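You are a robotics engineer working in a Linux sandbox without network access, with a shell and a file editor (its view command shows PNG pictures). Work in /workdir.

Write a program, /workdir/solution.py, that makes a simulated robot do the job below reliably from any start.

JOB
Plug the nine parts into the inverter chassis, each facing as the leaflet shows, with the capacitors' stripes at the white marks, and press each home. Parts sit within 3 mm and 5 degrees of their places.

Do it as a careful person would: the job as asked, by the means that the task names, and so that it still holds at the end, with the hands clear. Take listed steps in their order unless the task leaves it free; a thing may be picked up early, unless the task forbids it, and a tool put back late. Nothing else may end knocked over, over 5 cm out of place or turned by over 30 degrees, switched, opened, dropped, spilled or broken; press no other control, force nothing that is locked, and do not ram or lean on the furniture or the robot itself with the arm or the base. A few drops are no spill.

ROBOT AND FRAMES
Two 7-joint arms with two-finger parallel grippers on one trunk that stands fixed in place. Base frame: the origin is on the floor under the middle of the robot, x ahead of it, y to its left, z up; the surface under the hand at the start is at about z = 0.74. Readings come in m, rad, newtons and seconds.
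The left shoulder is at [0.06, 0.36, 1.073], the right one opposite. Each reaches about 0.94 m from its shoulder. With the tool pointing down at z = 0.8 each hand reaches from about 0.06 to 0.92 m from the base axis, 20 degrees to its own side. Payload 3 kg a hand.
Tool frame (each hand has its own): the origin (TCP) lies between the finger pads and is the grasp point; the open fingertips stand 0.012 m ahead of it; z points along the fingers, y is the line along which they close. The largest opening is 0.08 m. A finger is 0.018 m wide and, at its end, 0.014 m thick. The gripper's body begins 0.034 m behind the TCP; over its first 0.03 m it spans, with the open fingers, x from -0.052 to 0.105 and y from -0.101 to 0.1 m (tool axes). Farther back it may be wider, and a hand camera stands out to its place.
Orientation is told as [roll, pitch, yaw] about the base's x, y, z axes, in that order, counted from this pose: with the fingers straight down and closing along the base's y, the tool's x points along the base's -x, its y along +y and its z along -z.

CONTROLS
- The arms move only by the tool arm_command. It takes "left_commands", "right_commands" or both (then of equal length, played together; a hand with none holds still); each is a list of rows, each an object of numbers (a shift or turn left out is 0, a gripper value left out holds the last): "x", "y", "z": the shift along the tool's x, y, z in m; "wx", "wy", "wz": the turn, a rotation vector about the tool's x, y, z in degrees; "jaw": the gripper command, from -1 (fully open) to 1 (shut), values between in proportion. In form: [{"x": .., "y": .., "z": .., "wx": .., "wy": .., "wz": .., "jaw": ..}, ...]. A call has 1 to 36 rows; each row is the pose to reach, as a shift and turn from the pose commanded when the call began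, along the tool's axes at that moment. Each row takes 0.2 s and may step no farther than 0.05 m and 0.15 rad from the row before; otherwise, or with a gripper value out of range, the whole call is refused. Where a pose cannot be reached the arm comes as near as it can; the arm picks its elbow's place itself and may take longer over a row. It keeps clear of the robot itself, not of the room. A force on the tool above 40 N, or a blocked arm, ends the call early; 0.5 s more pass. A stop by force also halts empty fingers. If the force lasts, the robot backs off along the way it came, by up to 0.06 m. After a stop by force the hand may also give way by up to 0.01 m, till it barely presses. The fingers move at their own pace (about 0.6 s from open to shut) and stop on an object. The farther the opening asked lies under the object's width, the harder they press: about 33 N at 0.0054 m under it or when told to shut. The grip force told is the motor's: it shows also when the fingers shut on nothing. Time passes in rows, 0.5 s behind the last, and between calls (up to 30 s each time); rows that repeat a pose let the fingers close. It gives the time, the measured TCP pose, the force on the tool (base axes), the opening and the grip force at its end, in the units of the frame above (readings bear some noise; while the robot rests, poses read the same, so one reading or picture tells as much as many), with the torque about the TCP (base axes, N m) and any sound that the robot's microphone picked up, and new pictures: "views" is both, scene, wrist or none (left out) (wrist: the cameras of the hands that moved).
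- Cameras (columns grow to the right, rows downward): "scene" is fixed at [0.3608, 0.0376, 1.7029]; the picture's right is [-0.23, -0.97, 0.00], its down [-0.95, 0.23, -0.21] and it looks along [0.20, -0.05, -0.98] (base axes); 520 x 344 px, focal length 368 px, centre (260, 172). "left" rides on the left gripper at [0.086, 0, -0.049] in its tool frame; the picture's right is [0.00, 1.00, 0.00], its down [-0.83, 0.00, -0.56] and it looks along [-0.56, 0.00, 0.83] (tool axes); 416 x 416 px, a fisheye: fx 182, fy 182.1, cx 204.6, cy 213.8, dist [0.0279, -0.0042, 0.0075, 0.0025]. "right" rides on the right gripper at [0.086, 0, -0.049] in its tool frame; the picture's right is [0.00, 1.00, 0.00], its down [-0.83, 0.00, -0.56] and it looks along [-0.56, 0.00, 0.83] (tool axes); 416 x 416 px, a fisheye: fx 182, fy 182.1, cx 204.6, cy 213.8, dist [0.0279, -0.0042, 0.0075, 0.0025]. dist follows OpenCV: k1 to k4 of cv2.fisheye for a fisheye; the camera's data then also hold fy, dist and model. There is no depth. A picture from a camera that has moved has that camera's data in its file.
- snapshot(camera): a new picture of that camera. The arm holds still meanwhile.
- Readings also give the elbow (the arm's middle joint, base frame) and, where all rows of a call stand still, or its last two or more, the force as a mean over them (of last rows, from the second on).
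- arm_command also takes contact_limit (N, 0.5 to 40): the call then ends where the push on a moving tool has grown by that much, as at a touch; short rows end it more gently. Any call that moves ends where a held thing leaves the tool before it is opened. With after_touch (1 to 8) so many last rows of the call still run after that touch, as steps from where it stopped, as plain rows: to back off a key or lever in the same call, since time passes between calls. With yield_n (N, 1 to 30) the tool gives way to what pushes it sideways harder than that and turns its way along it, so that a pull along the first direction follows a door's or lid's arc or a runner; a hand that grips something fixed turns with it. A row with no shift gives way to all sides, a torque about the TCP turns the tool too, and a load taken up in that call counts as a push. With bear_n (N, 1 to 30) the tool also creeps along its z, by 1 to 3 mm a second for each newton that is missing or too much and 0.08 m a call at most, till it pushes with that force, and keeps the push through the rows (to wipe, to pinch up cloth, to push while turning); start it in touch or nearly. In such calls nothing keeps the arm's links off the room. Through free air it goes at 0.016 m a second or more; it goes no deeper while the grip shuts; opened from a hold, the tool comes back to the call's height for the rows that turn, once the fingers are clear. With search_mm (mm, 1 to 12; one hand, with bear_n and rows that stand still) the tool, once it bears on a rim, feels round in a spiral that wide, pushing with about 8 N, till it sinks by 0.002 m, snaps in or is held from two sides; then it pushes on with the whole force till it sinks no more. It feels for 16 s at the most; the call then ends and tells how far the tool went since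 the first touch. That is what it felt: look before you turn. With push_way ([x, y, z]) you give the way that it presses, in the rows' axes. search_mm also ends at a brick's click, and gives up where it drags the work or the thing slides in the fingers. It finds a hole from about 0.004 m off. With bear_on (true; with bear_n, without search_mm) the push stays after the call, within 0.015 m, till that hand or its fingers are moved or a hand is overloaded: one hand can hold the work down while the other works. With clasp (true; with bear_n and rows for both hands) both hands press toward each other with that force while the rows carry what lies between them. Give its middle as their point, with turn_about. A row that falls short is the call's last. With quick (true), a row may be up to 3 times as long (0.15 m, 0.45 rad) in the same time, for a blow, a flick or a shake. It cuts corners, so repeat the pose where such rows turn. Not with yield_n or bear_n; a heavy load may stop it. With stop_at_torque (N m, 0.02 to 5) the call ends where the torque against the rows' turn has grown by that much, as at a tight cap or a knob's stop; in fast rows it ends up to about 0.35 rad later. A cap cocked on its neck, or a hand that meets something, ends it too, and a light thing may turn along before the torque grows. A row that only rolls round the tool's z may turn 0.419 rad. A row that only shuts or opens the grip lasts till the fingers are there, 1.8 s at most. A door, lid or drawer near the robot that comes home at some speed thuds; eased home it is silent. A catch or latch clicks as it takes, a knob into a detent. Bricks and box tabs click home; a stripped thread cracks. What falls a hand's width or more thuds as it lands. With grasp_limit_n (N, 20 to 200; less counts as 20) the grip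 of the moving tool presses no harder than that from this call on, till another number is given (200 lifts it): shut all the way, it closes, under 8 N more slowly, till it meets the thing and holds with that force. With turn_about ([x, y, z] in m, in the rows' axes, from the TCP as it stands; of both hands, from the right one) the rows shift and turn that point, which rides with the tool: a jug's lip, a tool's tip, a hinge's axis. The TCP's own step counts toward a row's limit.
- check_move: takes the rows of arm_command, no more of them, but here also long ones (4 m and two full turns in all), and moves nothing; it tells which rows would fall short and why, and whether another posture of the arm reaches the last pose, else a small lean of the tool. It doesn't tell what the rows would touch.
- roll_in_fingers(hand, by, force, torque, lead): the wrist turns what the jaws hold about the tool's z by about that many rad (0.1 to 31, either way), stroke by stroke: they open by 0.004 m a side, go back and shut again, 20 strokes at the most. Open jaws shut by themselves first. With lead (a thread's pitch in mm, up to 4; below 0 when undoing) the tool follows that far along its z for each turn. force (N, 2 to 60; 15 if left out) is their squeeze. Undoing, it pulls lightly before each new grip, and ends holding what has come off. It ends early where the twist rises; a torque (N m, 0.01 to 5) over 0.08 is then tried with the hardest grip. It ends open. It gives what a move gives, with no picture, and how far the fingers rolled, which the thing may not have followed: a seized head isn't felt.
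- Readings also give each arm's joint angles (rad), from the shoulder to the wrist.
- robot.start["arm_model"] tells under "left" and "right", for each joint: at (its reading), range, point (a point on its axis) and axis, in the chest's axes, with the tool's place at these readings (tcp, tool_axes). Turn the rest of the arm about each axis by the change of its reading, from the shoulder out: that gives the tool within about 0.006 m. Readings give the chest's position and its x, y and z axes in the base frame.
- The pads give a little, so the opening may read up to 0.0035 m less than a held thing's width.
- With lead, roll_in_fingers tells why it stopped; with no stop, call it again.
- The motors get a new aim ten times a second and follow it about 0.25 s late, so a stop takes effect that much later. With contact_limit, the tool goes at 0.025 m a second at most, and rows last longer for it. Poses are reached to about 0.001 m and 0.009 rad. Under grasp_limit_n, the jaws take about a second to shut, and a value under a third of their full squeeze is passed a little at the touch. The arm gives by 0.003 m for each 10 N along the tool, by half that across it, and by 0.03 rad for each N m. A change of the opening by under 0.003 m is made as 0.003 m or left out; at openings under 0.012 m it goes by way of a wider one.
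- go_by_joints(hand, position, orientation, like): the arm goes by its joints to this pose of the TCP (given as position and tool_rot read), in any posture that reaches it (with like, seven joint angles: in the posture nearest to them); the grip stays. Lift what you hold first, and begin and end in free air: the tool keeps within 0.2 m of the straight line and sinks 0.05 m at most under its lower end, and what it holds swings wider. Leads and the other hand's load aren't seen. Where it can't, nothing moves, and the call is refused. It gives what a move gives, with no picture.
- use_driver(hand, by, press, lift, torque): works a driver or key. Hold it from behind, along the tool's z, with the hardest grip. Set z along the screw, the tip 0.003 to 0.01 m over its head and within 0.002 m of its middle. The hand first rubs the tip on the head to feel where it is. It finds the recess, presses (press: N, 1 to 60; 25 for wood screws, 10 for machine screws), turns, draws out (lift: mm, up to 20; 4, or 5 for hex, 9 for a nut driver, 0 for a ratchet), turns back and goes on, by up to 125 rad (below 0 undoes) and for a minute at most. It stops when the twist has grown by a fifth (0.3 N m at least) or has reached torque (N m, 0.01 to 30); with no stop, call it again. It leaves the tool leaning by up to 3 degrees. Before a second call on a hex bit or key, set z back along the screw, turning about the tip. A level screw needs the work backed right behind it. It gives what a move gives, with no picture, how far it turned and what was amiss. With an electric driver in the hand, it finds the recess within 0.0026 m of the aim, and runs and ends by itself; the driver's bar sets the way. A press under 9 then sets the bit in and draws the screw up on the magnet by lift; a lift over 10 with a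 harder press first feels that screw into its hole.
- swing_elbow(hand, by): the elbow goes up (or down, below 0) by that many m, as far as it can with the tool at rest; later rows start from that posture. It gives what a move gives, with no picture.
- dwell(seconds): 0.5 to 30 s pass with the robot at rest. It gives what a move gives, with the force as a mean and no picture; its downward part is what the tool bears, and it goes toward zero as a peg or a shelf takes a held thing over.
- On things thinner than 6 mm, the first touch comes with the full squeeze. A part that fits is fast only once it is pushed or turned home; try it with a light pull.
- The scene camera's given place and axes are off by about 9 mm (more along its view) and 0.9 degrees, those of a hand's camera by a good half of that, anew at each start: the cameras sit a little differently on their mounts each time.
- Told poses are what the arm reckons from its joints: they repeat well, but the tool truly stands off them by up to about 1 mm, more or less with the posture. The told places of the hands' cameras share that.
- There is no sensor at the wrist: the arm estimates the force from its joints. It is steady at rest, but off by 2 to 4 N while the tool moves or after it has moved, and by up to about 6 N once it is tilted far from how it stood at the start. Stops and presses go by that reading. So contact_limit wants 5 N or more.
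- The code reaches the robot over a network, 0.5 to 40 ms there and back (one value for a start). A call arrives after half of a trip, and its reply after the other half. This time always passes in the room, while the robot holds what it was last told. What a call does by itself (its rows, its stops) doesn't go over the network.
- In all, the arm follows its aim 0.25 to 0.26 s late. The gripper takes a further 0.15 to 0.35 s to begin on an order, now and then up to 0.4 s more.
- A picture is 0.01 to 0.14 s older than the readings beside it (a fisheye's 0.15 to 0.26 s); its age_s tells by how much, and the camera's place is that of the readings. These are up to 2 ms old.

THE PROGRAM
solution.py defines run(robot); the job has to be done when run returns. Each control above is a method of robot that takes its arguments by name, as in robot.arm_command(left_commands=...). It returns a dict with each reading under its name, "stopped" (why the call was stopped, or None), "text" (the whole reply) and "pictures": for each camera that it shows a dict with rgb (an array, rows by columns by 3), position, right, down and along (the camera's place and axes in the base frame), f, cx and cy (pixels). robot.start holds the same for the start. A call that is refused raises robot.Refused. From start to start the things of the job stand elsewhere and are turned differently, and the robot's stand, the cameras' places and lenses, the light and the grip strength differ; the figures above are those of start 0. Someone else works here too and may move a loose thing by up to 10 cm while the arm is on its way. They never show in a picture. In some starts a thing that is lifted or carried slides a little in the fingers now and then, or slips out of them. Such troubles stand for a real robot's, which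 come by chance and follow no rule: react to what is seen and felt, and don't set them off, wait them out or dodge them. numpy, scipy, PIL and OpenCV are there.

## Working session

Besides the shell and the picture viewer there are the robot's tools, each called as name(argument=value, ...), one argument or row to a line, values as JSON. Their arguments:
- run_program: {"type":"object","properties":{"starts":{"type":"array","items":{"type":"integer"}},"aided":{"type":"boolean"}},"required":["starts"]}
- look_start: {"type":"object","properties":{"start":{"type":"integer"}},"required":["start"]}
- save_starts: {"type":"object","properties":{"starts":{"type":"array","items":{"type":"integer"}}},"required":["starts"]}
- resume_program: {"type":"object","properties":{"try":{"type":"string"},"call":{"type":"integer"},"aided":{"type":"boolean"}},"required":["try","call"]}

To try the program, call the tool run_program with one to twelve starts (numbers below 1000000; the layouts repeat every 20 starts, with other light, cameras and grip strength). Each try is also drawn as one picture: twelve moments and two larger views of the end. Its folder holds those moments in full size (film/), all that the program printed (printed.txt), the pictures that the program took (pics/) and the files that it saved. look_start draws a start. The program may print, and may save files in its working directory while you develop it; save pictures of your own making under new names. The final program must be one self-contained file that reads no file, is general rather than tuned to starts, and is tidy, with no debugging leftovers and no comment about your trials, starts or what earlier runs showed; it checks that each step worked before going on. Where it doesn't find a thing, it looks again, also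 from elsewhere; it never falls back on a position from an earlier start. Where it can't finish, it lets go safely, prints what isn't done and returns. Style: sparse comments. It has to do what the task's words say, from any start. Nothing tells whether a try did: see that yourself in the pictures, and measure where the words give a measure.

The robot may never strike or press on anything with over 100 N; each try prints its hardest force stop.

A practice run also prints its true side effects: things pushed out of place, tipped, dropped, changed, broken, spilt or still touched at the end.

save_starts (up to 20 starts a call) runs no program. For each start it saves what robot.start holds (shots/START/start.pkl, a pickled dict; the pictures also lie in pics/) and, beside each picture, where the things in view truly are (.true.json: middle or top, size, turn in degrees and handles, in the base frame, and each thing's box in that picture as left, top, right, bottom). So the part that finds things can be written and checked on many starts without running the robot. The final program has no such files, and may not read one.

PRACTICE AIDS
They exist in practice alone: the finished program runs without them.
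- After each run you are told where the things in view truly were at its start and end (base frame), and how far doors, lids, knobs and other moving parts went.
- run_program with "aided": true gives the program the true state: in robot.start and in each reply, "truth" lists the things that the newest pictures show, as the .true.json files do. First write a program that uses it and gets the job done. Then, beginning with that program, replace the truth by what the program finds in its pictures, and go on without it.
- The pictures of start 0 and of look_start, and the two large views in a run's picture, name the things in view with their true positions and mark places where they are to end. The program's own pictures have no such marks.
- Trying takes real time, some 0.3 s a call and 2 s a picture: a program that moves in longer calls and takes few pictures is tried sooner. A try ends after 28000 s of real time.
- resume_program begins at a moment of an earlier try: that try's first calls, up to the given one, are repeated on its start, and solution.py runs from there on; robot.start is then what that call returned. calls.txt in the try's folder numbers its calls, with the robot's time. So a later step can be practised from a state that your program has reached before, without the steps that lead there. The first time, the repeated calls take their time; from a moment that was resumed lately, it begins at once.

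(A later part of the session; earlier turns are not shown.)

View /workdir/runs/022_start95/film.png

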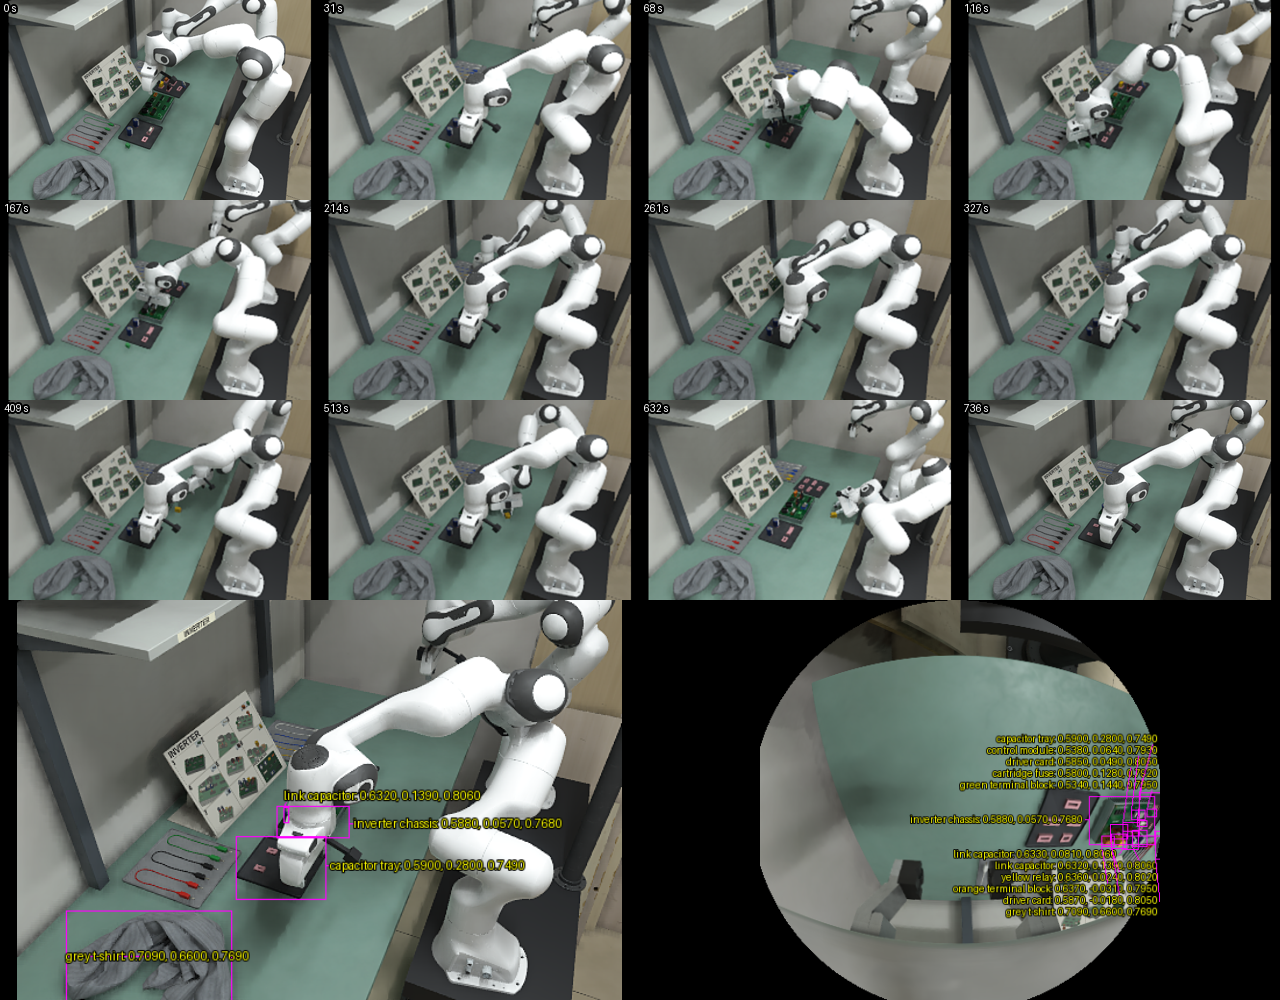

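```bash
cd /workdir && grep -n "plan relay\|grip\|TROUBLE\|held relay" runs/022_start95/notes.txt | cut -c1-200 | sed -n 5,40p; echo; for d in runs/02[02]_* runs/01[5-9]_*; do [ -f $d/notes.txt ] && awk -v d=$d '/ plan /{p=$0} / grip /{ if (p ~ /plan relay/) {split(p,a," "); print d, $4, a[5], a[7],a[8],a[9],a[10],a[11]; getline; print "      ", substr($0,8,70)} }' $d/notes.txt; done | paste - - | cut -c1-200
```

```text
82:  46.7 v36 grip 10.40 [-0.2 0.1 0.1 | -0.10 -0.11 -0.13] [-0.2, -0.4, 1.7]
93:  50.7 v39 grip 10.40 [0.4 -0.1 -0.5 | -0.23 0.03 0.11] [-0.7, -0.8, 1.6]
100:  55.3 v41 plan relay right 1.34 [-0.0, 0.0, 0.034] 0.15 0.08 21.60 31.60 chassis [0.6358, 0.0236, 0.7811] [0.0, -0.0, 1.0] 
104:  55.7 v42 grip 21.20 [-0.1 0.4 -0.9 | -0.35 0.40 0.24] [-0.5, -0.2, 1.3]
105:  55.7 v42 TROUBLE relay the right arm stopped in row 4 (right hand): the held thing left the tool; the commanded pose is now the measured one
121:  63.8 v48 plan relay right 22.12 [-0.0, 0.0177, 0.0375] 57.25 35.00 28.50 38.50 None [0.366, -0.046, 0.74] [0.0, 0.0, 1.0] 
125:  64.2 v49 grip 28.10 [-0.1 0.4 0.3 | -0.25 0.18 -0.08] [1.0, -2.1, 0.8]
126:  64.4 v50 held relay 0.91 [-0.2 -0.2 -0.1 | -0.08 -0.23 0.02] 0.91 [-0.2 -0.2 -0.1 | -0.08 -0.23 0.02] [0.91, 0.84, 0.32, 0.3, 0.83, 0.28]
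128:  68.4 v51 plan relay right 1.17 [-0.0, 0.0, 0.034] 0.15 0.08 21.60 31.60 chassis [0.6358, 0.0236, 0.7811] [0.0, -0.0, 1.0] 
131:  68.6 v52 grip 21.60 [-0.5 -0.0 0.2 | -0.02 -0.12 -0.21] [-0.4, -0.7, 1.6]
132:  68.6 v52 TROUBLE relay the right arm stopped in row 5 (right hand): the held thing left the tool; the commanded pose is now the measured one
145:  75.4 v58 plan relay left 25.27 [-0.003, 0.0, 0.017] 0.46 0.00 21.60 31.60 None [0.3836, 0.0282, 0.7542] [-1.0, 0.0, 0.0] 
148:  75.6 v59 grip 21.60 [0.8 -0.4 -0.1 | 0.34 -0.00 0.06] [-0.7, 3.8, -0.4]
149:  75.7 v59 TROUBLE relay the left arm stopped in row 14 (left hand): the held thing left the tool; the commanded pose is now the measured one
164:  84.4 v65 plan relay right 20.09 [-0.0, 0.0066, 0.0325] 29.46 60.00 28.50 38.50 None [0.366, 0.042, 0.74] [0.0, 0.0, 1.0] 
167:  84.6 v66 grip 28.40 [-0.0 0.5 -0.2 | 0.07 0.36 0.03] [0.1, -1.5, 1.0]
168:  84.7 v67 held relay 0.94 [0.4 0.1 0.6 | 0.04 -0.76 0.02] 0.94 [0.4 0.1 0.6 | 0.04 -0.76 0.02] [0.94, 0.86, 0.86, 0.84, 0.71, 0.37]
170:  88.9 v68 plan relay left 1.15 [-0.0, 0.0, 0.034] 0.15 0.02 21.60 31.60 chassis [0.6362, 0.0245, 0.7811] [0.0, 0.0, 1.0] 
173:  89.1 v69 grip 21.60 [-0.7 -0.5 0.1 | 0.17 -0.14 -0.09] [-1.5, 0.3, -1.2]
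174:  89.1 v69 TROUBLE relay the left arm stopped in row 4 (left hand): the held thing left the tool; the commanded pose is now the measured one
188:  96.8 v75 plan relay left 25.12 [-0.003, 0.0, 0.031] 0.71 0.00 21.60 31.60 None [0.3836, 0.0402, 0.7542] [-1.0, 0.0, 0.0] 
191:  97.0 v76 grip 21.60 [-0.4 -0.2 0.2 | 0.11 0.31 0.04] [-1.1, 1.3, -3.5]
192:  97.1 v77 held relay 0.37 [-0.1 0.3 12.3 | 0.12 -35.72 -0.13] 0.34 [-0.0 1.5 -0.3 | 0.07 -0.20 -0.26] [0.34, 0.19, 0.32, 0.32, 0.37, 0.27]
193:  97.2 v77 TROUBLE relay the left arm stopped in row 3 (left hand): the held thing left the tool; the commanded pose is now the measured one
208: 104.6 v83 plan relay left 10.29 [-0.0077, 0.0, 0.0375] 55.12 35.01 21.60 31.60 chassis [0.6362, 0.0245, 0.7811] [0.0, 0.0, 1.0] 
211: 104.7 v84 grip 21.20 [0.2 -0.0 0.6 | -0.24 -0.12 -0.39] [-4.9, -2.4, 1.4]
213: 105.4 v85 held relay 0.88 [0.8 0.7 -0.1 | 0.25 -0.94 -0.04] 0.88 [0.8 0.7 -0.1 | 0.25 -0.94 -0.04] [0.88, 0.79, 0.54, 0.51, 0.43, -0.05]
222: 110.6 v87 grip 34.20 [0.0 -0.3 -0.0 | -0.28 -0.04 -0.32] [-1.9, 1.3, -1.5]
233: 116.7 v90 grip 34.20 [0.4 -0.0 -0.2 | -0.09 0.20 -0.20] [-0.8, 1.6, -3.6]

runs/020_start63 28.60 right [-0.0, 0.0, 0.034] 0.19 0.17	       v77 EVENT sabotage relay 0.30 [0.6627, -0.1418, 0.866]
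runs/020_start63 21.60 right [-0.0, 0.0, 0.034] 1.06 0.17	       v85 track chassis 0.61 0.86 [-0.1 -0.2 -1.3 | -0.10 0.02 -0.05] 
runs/020_start66 28.50 right [0.0, -0.0005, 0.034] 10.05 10.07	       v1996 EVENT sabotage relay 0.23 [0.6839, -0.1089, 0.849]
runs/020_start66 28.20 right [0.0, -0.0106, 0.0325] 29.58 60.00	       v2019 held relay 0.92 [0.4 0.1 0.2 | -0.12 -0.30 0.16] 0.92 [0.4 0.1 0
runs/020_start66 28.50 left [0.0, -0.0005, 0.034] 9.98 9.93	       v2022 track chassis 0.85 0.91 [0.1 0.7 0.4 | -0.05 0.09 0.09] 
runs/020_start68 21.20 right [-0.0, 0.0, 0.046] 0.13 1.97	       v226 EVENT sabotage relay 0.00 [0.7545, -0.2609, 0.8591]
runs/020_start68 28.30 right [0.0, -0.0086, 0.0305] 29.48 60.00	       v234 held relay 0.89 [0.2 0.1 0.0 | -0.13 -0.14 0.16] 0.89 [0.2 0.1 0.
runs/020_start68 21.40 right [-0.0, 0.0, 0.034] 0.34 0.88	       v237 track chassis 0.44 0.48 [0.7 0.7 3.3 | -0.03 -0.22 -0.33] 
runs/020_start68 21.40 right [-0.0, 0.0, 0.034] 2.67 0.95	       v294 press 30 2356.40 None [2.2, 4.5, 2.8] None
runs/020_start72 28.50 left [0.0, -0.0003, 0.034] 4.83 4.85	       v59 EVENT sabotage relay 0.63 [0.572, 0.0725, 0.867]
runs/020_start72 28.20 left [-0.0, 0.0069, 0.0142] 15.40 15.00	       v74 held relay 0.76 [-0.7 0.2 -0.7 | 0.14 0.58 -0.05] 0.76 [-0.7 0.2 -
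runs/020_start72 28.50 left [-0.0, 0.0081, 0.0251] 45.69 45.06	       v84 track chassis 0.51 -0.37 [0.1 0.6 -0.2 | 0.02 0.20 0.03] 
runs/022_start66 21.60 right [0.0003, 0.0, 0.034] 5.00 4.98	       v46 track chassis 0.71 0.58 [0.7 -0.0 0.3 | 0.04 -0.06 0.05] 
runs/022_start68 28.60 right [-0.0, 0.0, 0.034] 0.12 0.10	       v43 track chassis 0.66 0.65 [-0.1 -0.1 -0.8 | -0.05 0.12 0.03] 
runs/022_start80 21.60 right [-0.0, 0.0, 0.034] 0.22 0.09	       v43 track chassis 0.72 0.57 [0.1 0.2 0.1 | 0.04 -0.10 0.21] 
runs/022_start82 21.80 right [-0.0, 0.0, 0.034] 0.15 0.07	       v46 track chassis 0.66 0.55 [0.1 -0.8 0.0 | 0.03 -0.07 0.20] 
runs/022_start84 28.30 left [0.0, -0.0003, 0.034] 5.21 4.95	       v40 track chassis 0.70 0.72 [-0.2 -0.6 -0.2 | 0.00 -0.05 -0.01] 
runs/022_start85 21.70 right [-0.0, 0.0, 0.034] 0.21 0.03	       v44 track chassis 0.70 0.59 [-0.5 -0.2 -0.0 | 0.11 -0.07 0.08] 
runs/022_start87 28.60 left [0.0, -0.0003, 0.034] 5.09 5.02	       v43 track chassis 0.65 0.72 [0.1 0.0 0.3 | -0.02 -0.02 -0.00] 
runs/022_start89 28.30 right [0.0, -0.0005, 0.034] 10.11 10.06	       v43 track chassis 0.72 0.76 [0.0 0.3 -0.1 | -0.01 -0.03 0.12] 
runs/022_start91 28.70 right [0.0, -0.0005, 0.036] 10.04 10.02	       v43 track chassis 0.71 0.73 [-1.7 -0.1 -0.4 | 0.05 0.05 -0.48] 
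runs/022_start93 28.50 right [-0.0, 0.0, 0.034] 0.24 0.04	       v44 track chassis 0.67 0.91 [-0.1 -0.5 -0.0 | -0.09 -0.04 0.07] 
runs/022_start95 21.20 right [-0.0, 0.0, 0.034] 0.15 0.08	       v42 TROUBLE relay the right arm stopped in row 4 (right hand): the hel
runs/022_start95 28.10 right [-0.0, 0.0177, 0.0375] 57.25 35.00	       v50 held relay 0.91 [-0.2 -0.2 -0.1 | -0.08 -0.23 0.02] 0.91 [-0.2 -0.
runs/022_start95 21.60 right [-0.0, 0.0, 0.034] 0.15 0.08	       v52 TROUBLE relay the right arm stopped in row 5 (right hand): the hel
runs/022_start95 21.60 left [-0.003, 0.0, 0.017] 0.46 0.00	       v59 TROUBLE relay the left arm stopped in row 14 (left hand): the held
runs/022_start95 28.40 right [-0.0, 0.0066, 0.0325] 29.46 60.00	       v67 held relay 0.94 [0.4 0.1 0.6 | 0.04 -0.76 0.02] 0.94 [0.4 0.1 0.6 
runs/022_start95 21.60 left [-0.0, 0.0, 0.034] 0.15 0.02	       v69 TROUBLE relay the left arm stopped in row 4 (left hand): the held 
runs/022_start95 21.60 left [-0.003, 0.0, 0.031] 0.71 0.00	       v77 held relay 0.37 [-0.1 0.3 12.3 | 0.12 -35.72 -0.13] 0.34 [-0.0 1.5
runs/022_start95 21.20 left [-0.0077, 0.0, 0.0375] 55.12 35.01	       v85 track chassis 0.72 0.85 [0.3 0.2 0.5 | -0.19 0.11 -0.30] 
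runs/022_start97 21.60 right [-0.0, 0.0, 0.034] 0.18 0.08	       v46 track chassis 0.85 0.91 [-0.0 0.8 0.0 | 0.05 -0.07 0.11] 
runs/015_start40 21.50 right [0.0, 0.0, 0.034] 0.17 0.14	       v43 track chassis 0.68 0.54 [-0.5 1.6 0.3 | 0.03 -0.05 -0.48] 
runs/015_start42 21.70 right [0.0, 0.0, 0.034] 0.07 0.02	       v52 track chassis 0.56 0.39 [0.3 -0.5 1.0 | 0.05 -0.16 0.25] 
runs/015_start45 21.60 right [0.0, 0.0, 0.034] 0.21 0.10	       v43 track chassis 0.73 0.58 [0.1 -0.3 0.3 | 0.08 -0.03 0.08] 
runs/015_start46 21.60 right [0.0003, -0.0, 0.034] 4.80 4.93	       v46 track chassis 0.74 0.59 [0.3 -0.5 0.1 | 0.01 -0.20 0.08] 
runs/015_start47 28.50 left [0.0, -0.0003, 0.034] 5.05 5.08	       v47 track chassis 0.61 0.62 [0.6 0.1 0.2 | 0.10 -0.01 0.17] 
runs/015_start48 28.50 right [0.0, 0.0, 0.034] 0.17 0.05	       v43 track chassis 0.65 0.63 [0.3 0.1 0.5 | 0.02 -0.05 0.12] 
runs/015_start49 28.50 right [0.0, -0.0005, 0.034] 10.03 9.98	       v44 track chassis 0.72 0.73 [-0.4 -0.5 0.4 | -0.00 0.02 -0.02] 
runs/015_start50 28.40 left [0.0, -0.0003, 0.034] 4.96 4.88	       v44 track chassis 0.77 0.73 [0.3 0.5 0.5 | 0.08 0.06 0.03] 
runs/015_start52 21.70 left [-0.0003, 0.0, 0.034] 5.11 5.01	       v43 track chassis 0.79 0.93 [-1.8 -0.4 0.0 | -0.03 -0.16 -0.23] 
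runs/015_start54 28.50 right [0.0, 0.0, 0.034] 0.06 0.10	       v53 track chassis 0.74 0.77 [-0.1 0.0 0.4 | -0.07 0.13 0.13] 
runs/015_start55 21.50 right [0.0, 0.0, 0.034] 0.11 0.03	       v43 track chassis 0.71 0.67 [0.3 -0.1 -0.2 | -0.03 -0.13 0.11] 
runs/015_start56 28.60 right [0.0, 0.0, 0.034] 0.20 0.09	       v43 track chassis 0.72 0.91 [-0.5 -0.2 0.0 | -0.14 -0.03 0.14] 
runs/016_start64 28.60 left [0.0, -0.0003, 0.034] 5.30 4.90	       v62 track chassis 0.73 0.68 [-0.1 -0.5 0.4 | 0.04 -0.12 -0.01] 
runs/016_start71 28.30 right [0.0, -0.0005, 0.036] 9.99 9.94	       v63 track chassis 0.69 0.69 [-0.4 -0.3 0.1 | 0.04 -0.08 -0.05] 
runs/016_start73 28.40 right [0.0, 0.0, 0.034] 0.17 0.10	       v73 track chassis 0.59 0.92 [0.3 -0.4 0.6 | -0.08 0.03 0.49] 
runs/016_start77 21.60 right [0.0, 0.0, 0.034] 0.21 0.05	       v54 track chassis 0.82 0.93 [-0.9 0.0 -0.1 | 0.03 -0.01 -0.56] 
runs/016_start78 21.40 right [0.0, 0.0, 0.034] 0.14 0.07	       v66 EVENT sabotage relay 0.00 [0.6426, -0.2157, 0.8347]
runs/016_start78 21.10 right [0.019, -0.0, 0.0127] 5.12 5.00	       v74 held relay 0.81 [0.3 0.4 0.4 | -0.07 -1.17 0.29] 0.81 [0.3 0.4 0.4
runs/016_start78 21.40 left [0.0039, -0.0, 0.0353] 49.63 40.00	       v77 held relay 0.87 [-0.2 -0.1 -0.2 | -0.03 -0.23 0.01] 0.87 [-0.2 -0.
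runs/016_start78 21.40 right [0.0, 0.0, 0.034] 0.92 0.12	       v80 track chassis 0.72 0.82 [-0.4 -0.1 0.3 | -0.01 -0.07 -0.12] 
runs/016_start79 28.60 right [0.0, -0.0008, 0.0339] 15.05 14.91	       v51 EVENT sabotage relay 0.54 [0.7008, 0.0415, 0.8505]
runs/016_start79 28.60 left [0.0, 0.005, 0.0133] 5.57 5.00	       v59 held relay 0.51 [-0.1 0.3 0.1 | -0.24 -0.43 -0.01] 0.51 [-0.1 0.3 
runs/016_start79 28.60 right [0.0, 0.0059, 0.0333] 49.76 40.00	       v62 held relay 0.55 [-0.4 -0.1 -0.4 | -0.15 -0.48 0.15] 0.55 [-0.4 -0.
runs/016_start79 21.80 left [0.0, 0.0, 0.034] 0.48 0.12	       v65 track chassis 0.79 0.86 [0.1 -0.1 1.1 | -0.04 -0.12 -0.09] 
runs/017_start60 21.60 right [0.0, 0.0, 0.034] 0.22 0.02	       v65 track chassis 0.76 0.58 [0.6 0.1 0.5 | 0.03 -0.04 0.16] 
runs/017_start61 28.50 left [0.0, -0.0005, 0.034] 10.10 9.94	       v53 EVENT sabotage relay 0.65 [0.6462, 0.1239, 0.868]
runs/017_start62 21.50 right [0.0, 0.0, 0.034] 0.14 0.12	       v57 track chassis 0.64 0.46 [0.0 -0.2 1.2 | 0.02 -0.09 0.16] 
runs/017_start63 28.60 right [0.0, 0.0, 0.034] 0.12 0.03	       v80 EVENT sabotage relay 0.00 [0.6961, -0.2068, 0.8652]
runs/017_start65 21.60 right [0.0, 0.0, 0.034] 0.16 0.11	       v81 track chassis 0.75 0.64 [0.2 -0.2 0.4 | 0.03 0.00 0.08] 
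runs/017_start66 21.30 right [0.0003, -0.0, 0.034] 5.33 4.97	       v259 track chassis 0.79 0.51 [0.1 0.0 -0.3 | -0.03 -0.08 0.07] 
runs/017_start67 28.40 left [0.0, -0.0003, 0.036] 5.02 5.09	       v66 track chassis 0.69 0.70 [-0.0 -0.3 -0.2 | 0.05 0.01 0.03] 
runs/017_start68 28.40 right [0.0, 0.0, 0.034] 0.18 0.01	       v89 track chassis 0.65 0.70 [0.2 -0.1 -1.1 | -0.04 0.15 0.08] 
runs/017_start69 28.60 right [0.0, -0.0005, 0.034] 10.13 9.96	       v58 track chassis 0.70 0.74 [-0.8 -0.2 2.1 | -0.01 0.13 0.07] 
runs/017_start70 28.60 left [0.0, -0.0003, 0.034] 5.04 4.89	       v48 EVENT sabotage relay 0.31 [0.6383, 0.0226, 0.8669]
runs/017_start70 28.10 right [0.0, -0.0097, 0.0395] 54.58 35.03	       v56 track chassis 0.69 0.79 [0.7 -0.5 -0.2 | -0.16 -0.12 0.36] 
runs/017_start72 21.40 left [-0.0003, 0.0, 0.034] 5.03 4.95	       v87 track chassis 0.77 0.93 [0.5 0.4 0.0 | -0.11 -0.06 -0.12] 
runs/017_start74 28.60 right [0.0, 0.0, 0.034] 0.07 0.12	       v86 EVENT sabotage relay 0.12 [0.6759, -0.2293, 0.845]
runs/017_start74 28.40 right [0.0, -0.011, 0.0313] 5.62 5.00	       v94 held relay 0.91 [-0.2 0.1 0.0 | -0.18 5.66 0.13] 0.91 [-0.2 0.1 0.
runs/017_start74 28.40 right [0.0, -0.0097, 0.0395] 54.89 34.83	       v98 track chassis 0.65 0.91 [-0.7 0.2 0.2 | -0.22 0.31 0.08] 
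```

```bash
cd /workdir && ls runs/022_start95; grep -n "" runs/022_start95/calls.txt | sed -n 128,175p | cut -c1-260
```

```text
calls.txt
film
film.png
log.pkl
notes.txt
pics
printed.txt
solution.py
128:128 312.6 s snapshot
129:129 315.8 s arm_command
130:130 317.0 s arm_command
131:131 318.1 s arm_command
132:132 320.2 s dwell
133:133 322.2 s dwell
134:134 323.6 s arm_command
135:135 327.3 s arm_command
136:136 327.4 s snapshot
137:137 331.7 s arm_command
138:138 331.8 s snapshot
139:139 336.1 s arm_command
140:140 336.2 s snapshot
141:141 342.8 s arm_command
142:142 342.8 s snapshot
143:143 347.2 s arm_command
144:144 347.2 s snapshot
145:145 351.6 s arm_command
146:146 351.6 s snapshot
147:147 354.6 s check_move
148:148 361.8 s arm_command
149:149 367.5 s arm_command
150:150 367.5 s snapshot
151:151 370.7 s arm_command
152:152 371.8 s arm_command
153:153 379.2 s arm_command
154:154 382.3 s arm_command
155:155 382.4 s snapshot
156:156 383.7 s arm_command
157:157 385.2 s arm_command
158:158 386.6 s arm_command
159:159 387.7 s arm_command
160:160 387.7 s snapshot
161:161 391.7 s check_move
162:162 396.9 s arm_command
163:163 396.9 s snapshot
164:164 399.9 s arm_command
165:165 401.1 s arm_command
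166:166 402.4 s arm_command
167:167 404.5 s dwell
168:168 406.5 s dwell
169:169 409.1 s arm_command
170:170 409.1 s snapshot
171:171 413.5 s arm_command
172:172 413.5 s snapshot
173:173 417.9 s arm_command
174:174 417.9 s snapshot
175:175 426.5 s arm_command
```

```bash
cd /workdir && cat vs.py | head -30; python3 vs.py d95 022_start95 42 52 59 69 76 77 85 50 2>&1 | tail -3
```

```text
# vs.py OUT RUN k k k ... plain views
exec(open('/workdir/dev.py').read())
L=load_run(sys.argv[2]); ims=[]
for k in map(int,sys.argv[3:]):
    im=np.array(L['views'][k]['rgb']).copy(); cv2.putText(im,f"v{k} t{L['views'][k]['t']}",(4,16),0,.5,(255,255,0),1); ims.append(im)
sheet('/workdir/v/'+sys.argv[1]+'.png',ims,4)
```

View /workdir/v/d95.png

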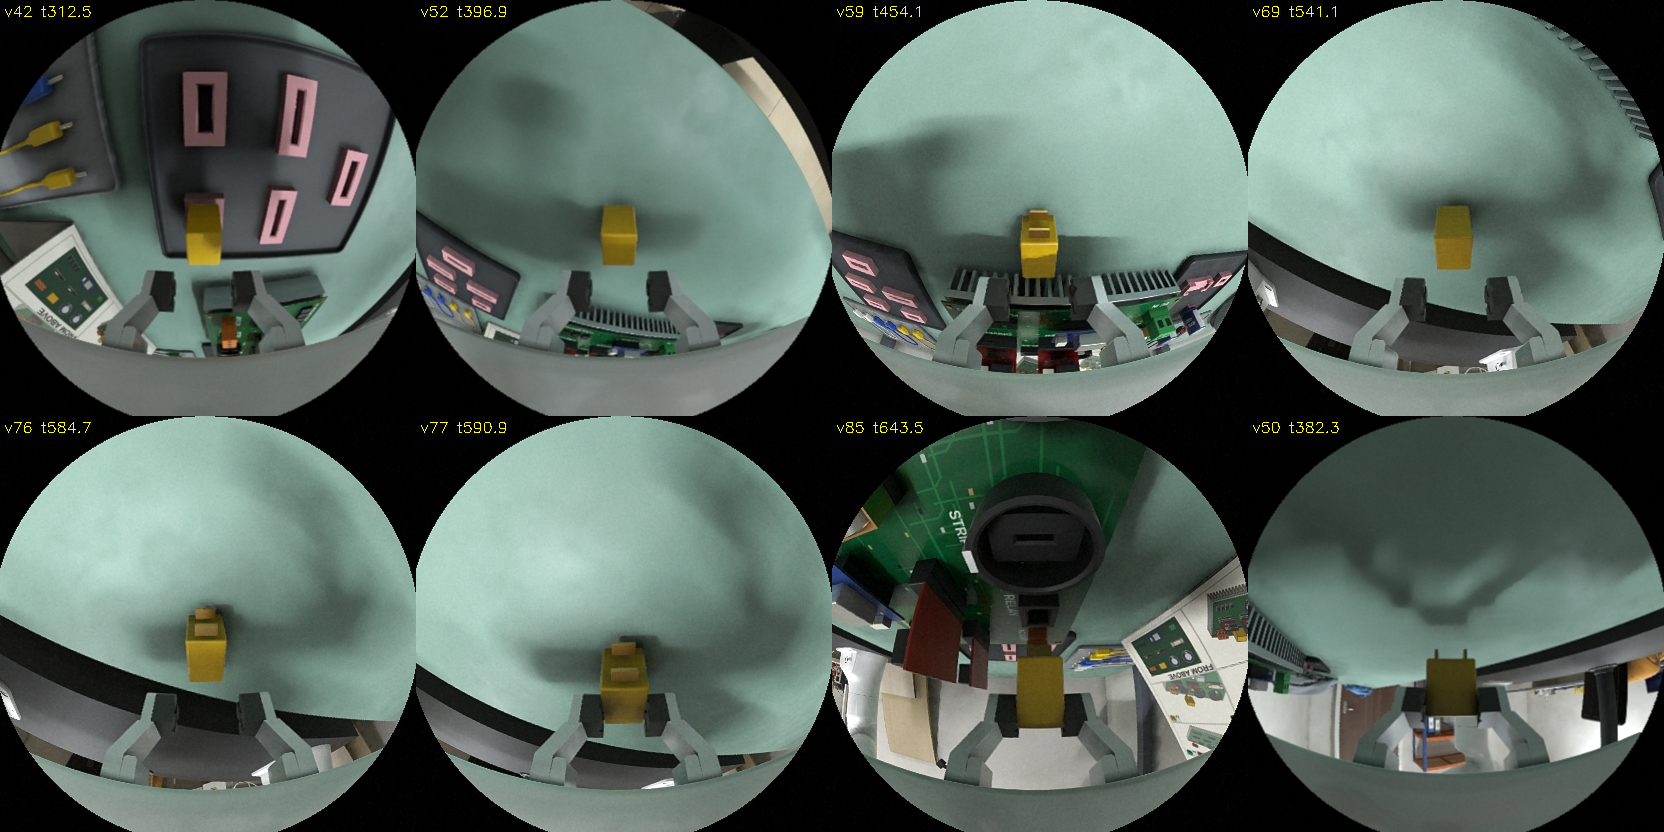

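```bash
cd /workdir && for d in runs/01[2-5]_* runs/022_*; do [ -f $d/notes.txt ] && grep -H "TROUBLE" $d/notes.txt | cut -c1-170; done; echo; grep -h "TROUBLE" runs/0{16,17,18,19,20}_*/notes.txt | sed 's/.*TROUBLE //' | sed -E 's/row [0-9]+/row N/' | sort | uniq -c | sort -rn | head -50
```

```text
runs/014_start41/notes.txt:  24.4 v27 TROUBLE green terminal block the green terminal block isn't where it was
runs/015_start42/notes.txt:  53.1 v45 TROUBLE second driver card the second driver card isn't where it was
runs/015_start45/notes.txt:  66.4 v48 TROUBLE second capacitor the left arm stopped in row 5 (left hand): the held thing left the tool; the commanded pose is now the meas
runs/015_start47/notes.txt:  44.0 v36 TROUBLE first driver card the first driver card isn't where it was
runs/022_start95/notes.txt:  55.7 v42 TROUBLE relay the right arm stopped in row 4 (right hand): the held thing left the tool; the commanded pose is now the measured one
runs/022_start95/notes.txt:  68.6 v52 TROUBLE relay the right arm stopped in row 5 (right hand): the held thing left the tool; the commanded pose is now the measured one
runs/022_start95/notes.txt:  75.7 v59 TROUBLE relay the left arm stopped in row 14 (left hand): the held thing left the tool; the commanded pose is now the measured one
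runs/022_start95/notes.txt:  89.1 v69 TROUBLE relay the left arm stopped in row 4 (left hand): the held thing left the tool; the commanded pose is now the measured one
runs/022_start95/notes.txt:  97.2 v77 TROUBLE relay the left arm stopped in row 3 (left hand): the held thing left the tool; the commanded pose is now the measured one
runs/022_start97/notes.txt:  71.7 v51 TROUBLE second capacitor the left arm stopped in row 4 (left hand): the held thing left the tool; the commanded pose is now the meas

     69 first driver card there is no way to take it and bring it on
     60 second driver card there is no way to take it and bring it on
     40 relay there is no way to take it and bring it on
     20 green terminal block there is no way to take it and bring it on
     12 first driver card sabotage
     10 relay sabotage
      9 orange terminal block sabotage
      8 first capacitor sabotage
      7 second driver card the second driver card isn't in sight
      7 second driver card sabotage
      7 second driver card it doesn't go back in its nest
      7 second capacitor the module tray isn't where it was
      7 relay it doesn't go back in its nest
      6 first driver card the first driver card isn't in sight
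      6 control module sabotage
      5 green terminal block the chassis isn't where it was
      5 green terminal block sabotage
      5 fuse sabotage
      5 first driver card the fingers didn't close on it as planned
      5 first capacitor it doesn't go back in its nest
      4 second capacitor sabotage
      4 first driver card the module tray isn't where it was
      4 first driver card the first driver card isn't where it was
      4 first driver card it doesn't go back in its nest
      3 first driver card the right arm stopped in row N (right hand): the held thing left the tool; the commanded pose is now the measured one
      2 green terminal block the right arm stopped in row N (right hand): the held thing left the tool; the commanded pose is now the measured one
      2 fuse the fuse isn't where it was
      2 first capacitor the module tray isn't where it was
      2 first capacitor the first capacitor isn't where it was
      1 second driver card the second driver card isn't where it was
      1 second driver card the right arm doesn't reach its aim
      1 second driver card the chassis isn't where it was
      1 second capacitor the chassis isn't where it was
      1 relay the left arm stopped in row N (left hand): the force on the tool changed by as much as was asked; the commanded pose now lies on the row's line, as far along as the tool got
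      1 relay the left arm stopped in row N (left hand): the arm was blocked (forearm on something outside); the commanded pose is now the measured one
      1 relay the chassis isn't where it was
      1 orange terminal block it has left its place in the fingers
      1 job the left arm doesn't reach its aim
      1 green terminal block the left arm stopped in row N (left hand): the held thing left the tool; the commanded pose is now the measured one
      1 green terminal block it goes in without a snap, so it seems to be the wrong way round
      1 first driver card the left arm doesn't reach its aim
      1 first driver card the chassis isn't where it was
      1 first capacitor the left arm stopped in row N (left hand): the held thing left the tool; the commanded pose is now the measured one
      1 control module it has been laid aside and may have settled any way
```

```bash
cd /workdir && grep -l "TROUBLE job" runs/*/notes.txt; grep -B12 -A3 "TROUBLE job" runs/01[6-9]_*/notes.txt runs/02*/notes.txt | cut -c1-230; echo; python3 brief.py 014_start41 015_start42 015_start47 | cut -c1-170
```

```text
runs/018_start64/notes.txt
runs/018_start64/notes.txt-  18.1 v20 match green terminal block [(8503, -7, 0), (9059, 173, 1), (7022, -6, 179), (6946, -6, 179), (6393, 177, 178), (9057, 173, 1), (5176, -83, 158), (5889, 139, 93)]
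runs/018_start64/notes.txt-  18.2 v20 track green terminal block 0.80 0.99 [0.0 0.0 0.0 | 0.02 -0.02 -0.08] 
runs/018_start64/notes.txt-  18.2 v20 ink green terminal block 1 -0.04 186.24
runs/018_start64/notes.txt-  18.2 v20 ink green terminal block -1 0.59 126.09
runs/018_start64/notes.txt-  18.2 v20 ink green terminal block -1 0.54 125.33
runs/018_start64/notes.txt-  18.2 v20 found green terminal block [0.5825, 0.433, 0.7605] 173.24 1.29
runs/018_start64/notes.txt-  19.5 v20 plan first driver card left 2.56 [-0.002, -0.0006, 0.042] 0.08 0.05 10.90 20.90 chassis [0.538, 0.1441, 0.7814] 0.05
runs/018_start64/notes.txt-  19.5 v20 check 10 every row is in reach
runs/018_start64/notes.txt-  19.8 v21 track module tray 0.78 1.00 [0.6 0.8 1.1 | 0.18 -0.06 0.09] 
runs/018_start64/notes.txt-  20.0 v21 track first driver card 0.66 0.24 [-0.8 -0.1 -0.0 | -0.15 0.00 0.18] 
runs/018_start64/notes.txt-  20.1 v21 grip 10.50 [0.0 0.2 0.1 | -0.20 0.12 0.13] [2.4, 0.9, 1.9]
runs/018_start64/notes.txt-  20.1 v21 miss [-75.8 -11.5 54.6 | 0.23 0.24 -2.61]
runs/018_start64/notes.txt:  20.1 v21 TROUBLE job the left arm doesn't reach its aim
runs/018_start64/notes.txt-  20.2 v21 plan first driver card left 9.92 [-0.002, -0.0006, 0.0419] 0.11 0.19 10.50 20.50 module tray [0.5833, -0.0621, 0.748] 0.19
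runs/018_start64/notes.txt-  20.2 v21 check 6 every row is in reach
runs/018_start64/notes.txt-  20.5 v22 track module tray 0.78 1.00 [-0.1 0.3 0.8 | 0.16 0.02 0.02] 

== 014_start41 v61 end None
v20 found green terminal block [0.4978, 0.3139, 0.7515] -101.22 90.10
v23 found control module [0.5571, -0.0312, 0.7565] -124.21 42.79
v26 plan green terminal block right 15.76 [0.0059, -0.0, 0.0303] 50.10 40.00 16.00 26.00 None [0.398, 0.034, 0.74] 0.00
v27 track green terminal block 0.35 0.97 [0.1 -0.8 1.6 | -0.59 -0.08 -0.07] 
v27 TROUBLE green terminal block the green terminal block isn't where it was
v30 plan green terminal block right 16.56 [0.0105, -0.0, 0.0237] 34.54 55.00 16.00 26.00 None [0.398, 0.034, 0.74] 0.00
v37 track module tray 0.51 1.00 [0.7 0.1 0.5 | 0.05 -0.01 0.26] 
v38 held orange terminal block 0.60 [-4.3 0.6 4.3 | 0.23 4.85 -0.01] 0.56 [0.3 0.3 1.3 | 0.22 0.08 -0.06] [0.56, 0.51, 0.55, 0.09, 0.54, 0.6]
v44 track first driver card 0.61 0.35 [-0.6 0.1 -0.0 | 0.01 -0.21 0.17] 
== 015_start42 v62 end None
v20 found green terminal block [0.6298, 0.3557, 0.7492] 19.32 90.84
v23 found control module [0.5541, -0.2975, 0.7578] 95.25 0.54
v26 plan green terminal block left 15.56 [0.0, -0.0086, 0.0295] 30.84 60.00 22.00 32.00 None [0.426, 0.046, 0.74] 0.00
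v26 check 19 left hand would fall short: row 18, 19 (row 18: joint 5, 6 at its end (1 is at the shoulder); short by 0.021 m and 0.611 rad; another posture of the arm reac
v26 plan green terminal block left 15.63 [0.0, -0.0086, 0.0295] 30.84 60.00 22.00 32.00 None [0.426, 0.046, 0.74] 0.00
v34 track chassis 0.64 0.20 [-0.7 1.5 0.9 | -0.14 -0.11 0.21] 
v35 track chassis 0.63 0.27 [-0.2 -0.3 0.6 | -0.11 -0.10 -0.07] 
v43 held second driver card 0.51 [0.9 -0.4 4.5 | 0.24 -1.16 0.10] 0.48 [-0.5 -0.6 -0.3 | 0.08 0.20 -0.04] [0.48, 0.41, 0.51, 0.49, 0.35, 0.32]
v45 track second driver card 0.45 0.94 [-1.1 2.2 -0.1 | -1.64 0.59 -0.19] other
v45 TROUBLE second driver card the second driver card isn't where it was
v48 track second driver card 0.69 0.98 [0.1 -0.1 0.6 | -4.25 -0.17 0.20] 
v49 press 30 364.40 None [8.5, 0.7, 2.0] None
v50 track second driver card 0.59 0.92 [0.1 0.0 0.3 | 0.84 -0.19 0.82] 
v53 track chassis 0.58 0.23 [0.3 0.6 1.1 | 0.04 -0.06 -0.13] 
== 015_start47 v57 end None
v20 found green terminal block [0.5826, 0.3837, 0.7598] -11.67 0.67
v23 found control module [0.5123, -0.1391, 0.7574] 116.81 0.12
v25 held fuse 0.36 [-0.4 0.3 -0.3 | 0.00 -1.31 0.07] 0.36 [-0.4 0.3 -0.3 | 0.00 -1.31 0.07] [0.36, 0.27, 0.06, 0.34, 0.13, 0.11]
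v26 track fuse 0.56 0.98 [0.4 0.1 0.1 | 0.03 0.74 -0.17] 
v30 track module tray 0.51 1.00 [-0.4 -1.2 0.6 | 0.01 -0.04 0.20] 
v36 track first driver card 0.55 0.50 [-0.8 -0.2 -0.1 | -0.31 -0.06 -0.01] 
v36 TROUBLE first driver card the first driver card isn't where it was
```

```bash
cd /workdir && python3 brief.py 022 | grep -v "start95" | cut -c1-160 | head -120
```

```text
== 022_start66 v56 end None
v20 found green terminal block [0.507, 0.2352, 0.7487] 79.84 90.23
v23 found control module [0.546, -0.2428, 0.7566] -74.28 42.23
v26 plan green terminal block right 15.72 [0.0, -0.0079, 0.0303] 50.23 40.00 22.00 32.00 None [0.418, 0.106, 0.74] [0.0, 0.0, 1.0] 
== 022_start68 v53 end None
v20 found green terminal block [0.5436, 0.3027, 0.7567] -5.64 90.58
v23 found control module [0.5529, -0.2048, 0.7556] -88.06 0.53
v26 plan green terminal block right 15.25 [-0.0155, 0.0, 0.0226] 60.65 29.96 16.00 26.00 chassis [0.6084, -0.0555, 0.7815] [-0.0, -0.0, 1.0] 
v28 track chassis 0.64 0.11 [-0.6 1.5 -2.3 | -0.13 -0.02 0.20] 
v28 plug green terminal block True [-0.7 1.7 1.2 | -0.01 -3.52 -0.17]
v29 track chassis 0.60 -0.02 [-1.1 0.7 -1.8 | -0.16 0.14 -0.07] 
== 022_start80 v53 end None
v20 found green terminal block [0.5036, 0.3303, 0.7602] -179.11 0.66
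v23 found control module [0.5365, -0.2454, 0.7579] 132.32 0.54
== 022_start82 v56 end None
v20 found green terminal block [0.6294, 0.3556, 0.7481] 18.61 90.17
v23 found control module [0.5549, -0.2974, 0.7584] 94.84 0.69
v26 plan green terminal block left 15.78 [0.0, -0.0086, 0.0295] 30.18 60.00 22.00 32.00 None [0.426, 0.046, 0.74] [0.0, 0.0, 1.0] 
v26 check 12 left hand would fall short: row 11, 12 (row 11: joint 6, 7 at its end (1 is at the shoulder); short by 0.044 m and 0.244 rad; another posture of th
v26 plan green terminal block left 15.85 [0.0, -0.0086, 0.0295] 30.18 60.00 22.00 32.00 None [0.426, 0.046, 0.74] [0.0, 0.0, 1.0] 
== 022_start84 v50 end None
v20 found green terminal block [0.5811, 0.4327, 0.7595] 172.58 0.51
== 022_start85 v54 end None
v20 found green terminal block [0.5808, 0.2493, 0.7603] 124.53 0.68
v23 found control module [0.5166, -0.2483, 0.7572] -80.20 0.59
v31 held orange terminal block 0.72 [-1.6 0.6 3.6 | 0.10 2.13 0.16] 0.52 [-0.2 0.6 -1.6 | 0.02 -0.60 0.10] [0.52, 0.71, 0.72, 0.48, 0.01, -0.06]
== 022_start87 v53 end None
v20 found green terminal block [0.5826, 0.384, 0.7597] -11.12 0.53
v23 found control module [0.5125, -0.1379, 0.7577] 116.93 0.37
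v25 held fuse 0.36 [-0.5 0.2 -0.3 | -0.01 -0.34 -0.01] 0.36 [-0.5 0.2 -0.3 | -0.01 -0.34 -0.01] [0.36, 0.28, 0.12, 0.32, -0.12, 0.09]
== 022_start89 v53 end None
v20 found green terminal block [0.6936, 0.4328, 0.7552] 24.55 0.91
v23 found control module [0.5879, -0.2172, 0.7527] 108.66 0.52
== 022_start91 v53 end None
v20 found green terminal block [0.7117, 0.5066, 0.7549] -78.86 0.52
v23 found control module [0.6057, -0.1652, 0.7579] -74.74 19.10
v34 track chassis 0.69 0.12 [-0.9 -1.2 0.8 | -0.20 0.16 0.08] 
v35 track chassis 0.63 -0.02 [0.1 0.0 0.8 | -0.01 0.04 0.36] 
== 022_start93 v54 end None
v20 found green terminal block [0.5932, 0.4072, 0.755] 127.63 0.13
v23 found control module [0.5401, -0.1396, 0.7574] -112.10 0.08
v28 held green terminal block 0.74 [-0.8 0.6 4.0 | 0.18 1.24 0.03] 0.47 [-0.2 0.5 -0.1 | 0.03 0.40 0.09] [0.47, 0.73, 0.74, 0.32, 0.7, 0.14]
v20 found green terminal block [0.607, 0.4013, 0.7553] -13.09 0.17
v23 found control module [0.5224, -0.2458, 0.7564] -66.74 42.55
v34 held control module 0.88 [1.6 0.1 0.5 | 0.07 -4.41 -0.26] 0.88 [1.6 0.1 0.5 | 0.07 -4.41 -0.26] [0.88, 0.8, 0.78, 0.69, 0.74, 0.38]
v42 TROUBLE relay the right arm stopped in row 4 (right hand): the held thing left the tool; the commanded pose is now the measured one
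v42 EVENT dropped relay [0.6551, -0.1686, 0.8474]
v48 EVENT flipped relay
v48 found relay [0.6269, -0.1472, 0.7604] -14.18 90.25
v48 plan relay right 22.12 [-0.0, 0.0177, 0.0375] 57.25 35.00 28.50 38.50 None [0.366, -0.046, 0.74] [0.0, 0.0, 1.0] 
v52 TROUBLE relay the right arm stopped in row 5 (right hand): the held thing left the tool; the commanded pose is now the measured one
v52 EVENT dropped relay [0.3658, -0.0464, 0.8671]
v58 EVENT flipped relay
v58 found relay [0.462, 0.0162, 0.7555] -59.98 89.80
v58 plan relay left 25.27 [-0.003, 0.0, 0.017] 0.46 0.00 21.60 31.60 None [0.3836, 0.0282, 0.7542] [-1.0, 0.0, 0.0] 
v59 TROUBLE relay the left arm stopped in row 14 (left hand): the held thing left the tool; the commanded pose is now the measured one
v59 EVENT dropped relay [0.4161, 0.0142, 0.7885]
v65 found relay [0.3929, 0.0436, 0.7519] 36.12 89.46
v65 plan relay right 20.09 [-0.0, 0.0066, 0.0325] 29.46 60.00 28.50 38.50 None [0.366, 0.042, 0.74] [0.0, 0.0, 1.0] 
v69 TROUBLE relay the left arm stopped in row 4 (left hand): the held thing left the tool; the commanded pose is now the measured one
v69 EVENT dropped relay [0.3665, 0.0423, 0.8637]
v75 found relay [0.2994, 0.0232, 0.7553] -58.26 90.08
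v75 plan relay left 25.12 [-0.003, 0.0, 0.031] 0.71 0.00 21.60 31.60 None [0.3836, 0.0402, 0.7542] [-1.0, 0.0, 0.0] 
v77 held relay 0.37 [-0.1 0.3 12.3 | 0.12 -35.72 -0.13] 0.34 [-0.0 1.5 -0.3 | 0.07 -0.20 -0.26] [0.34, 0.19, 0.32, 0.32, 0.37, 0.27]
v77 TROUBLE relay the left arm stopped in row 3 (left hand): the held thing left the tool; the commanded pose is now the measured one
v77 EVENT dropped relay [0.3638, 0.0289, 0.7761]
v83 EVENT flipped relay
v83 found relay [0.3613, 0.0258, 0.7552] -47.35 90.12
v83 plan relay left 10.29 [-0.0077, 0.0, 0.0375] 55.12 35.01 21.60 31.60 chassis [0.6362, 0.0245, 0.7811] [0.0, 0.0, 1.0] 
== 022_start97 v68 end None
v20 found green terminal block [0.5918, 0.2129, 0.7601] -40.50 0.11
v23 found control module [0.5323, -0.232, 0.7564] -119.70 43.68
v32 plan control module right 11.39 [0.0, -0.0057, 0.0225] 8.84 35.00 56.00 66.00 None [0.362, -0.038, 0.74] [0.0, 0.0, 1.0] 
v34 held control module 0.84 [1.4 0.1 0.7 | -0.12 -4.08 0.32] 0.84 [1.4 0.1 0.7 | -0.12 -4.08 0.32] [0.84, 0.77, 0.78, 0.74, 0.76, 0.33]
v51 TROUBLE second capacitor the left arm stopped in row 4 (left hand): the held thing left the tool; the commanded pose is now the measured one
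v51 EVENT dropped second capacitor [0.6393, 0.3172, 0.8733]
v57 found second capacitor [0.6408, 0.3504, 0.767] -59.21 77.07
v63 track second capacitor 0.86 0.90 [0.1 -0.2 -0.0 | -0.22 1.24 3.45] 
v64 press 30 542.20 None [-4.1, 0.2, 9.8] None
```

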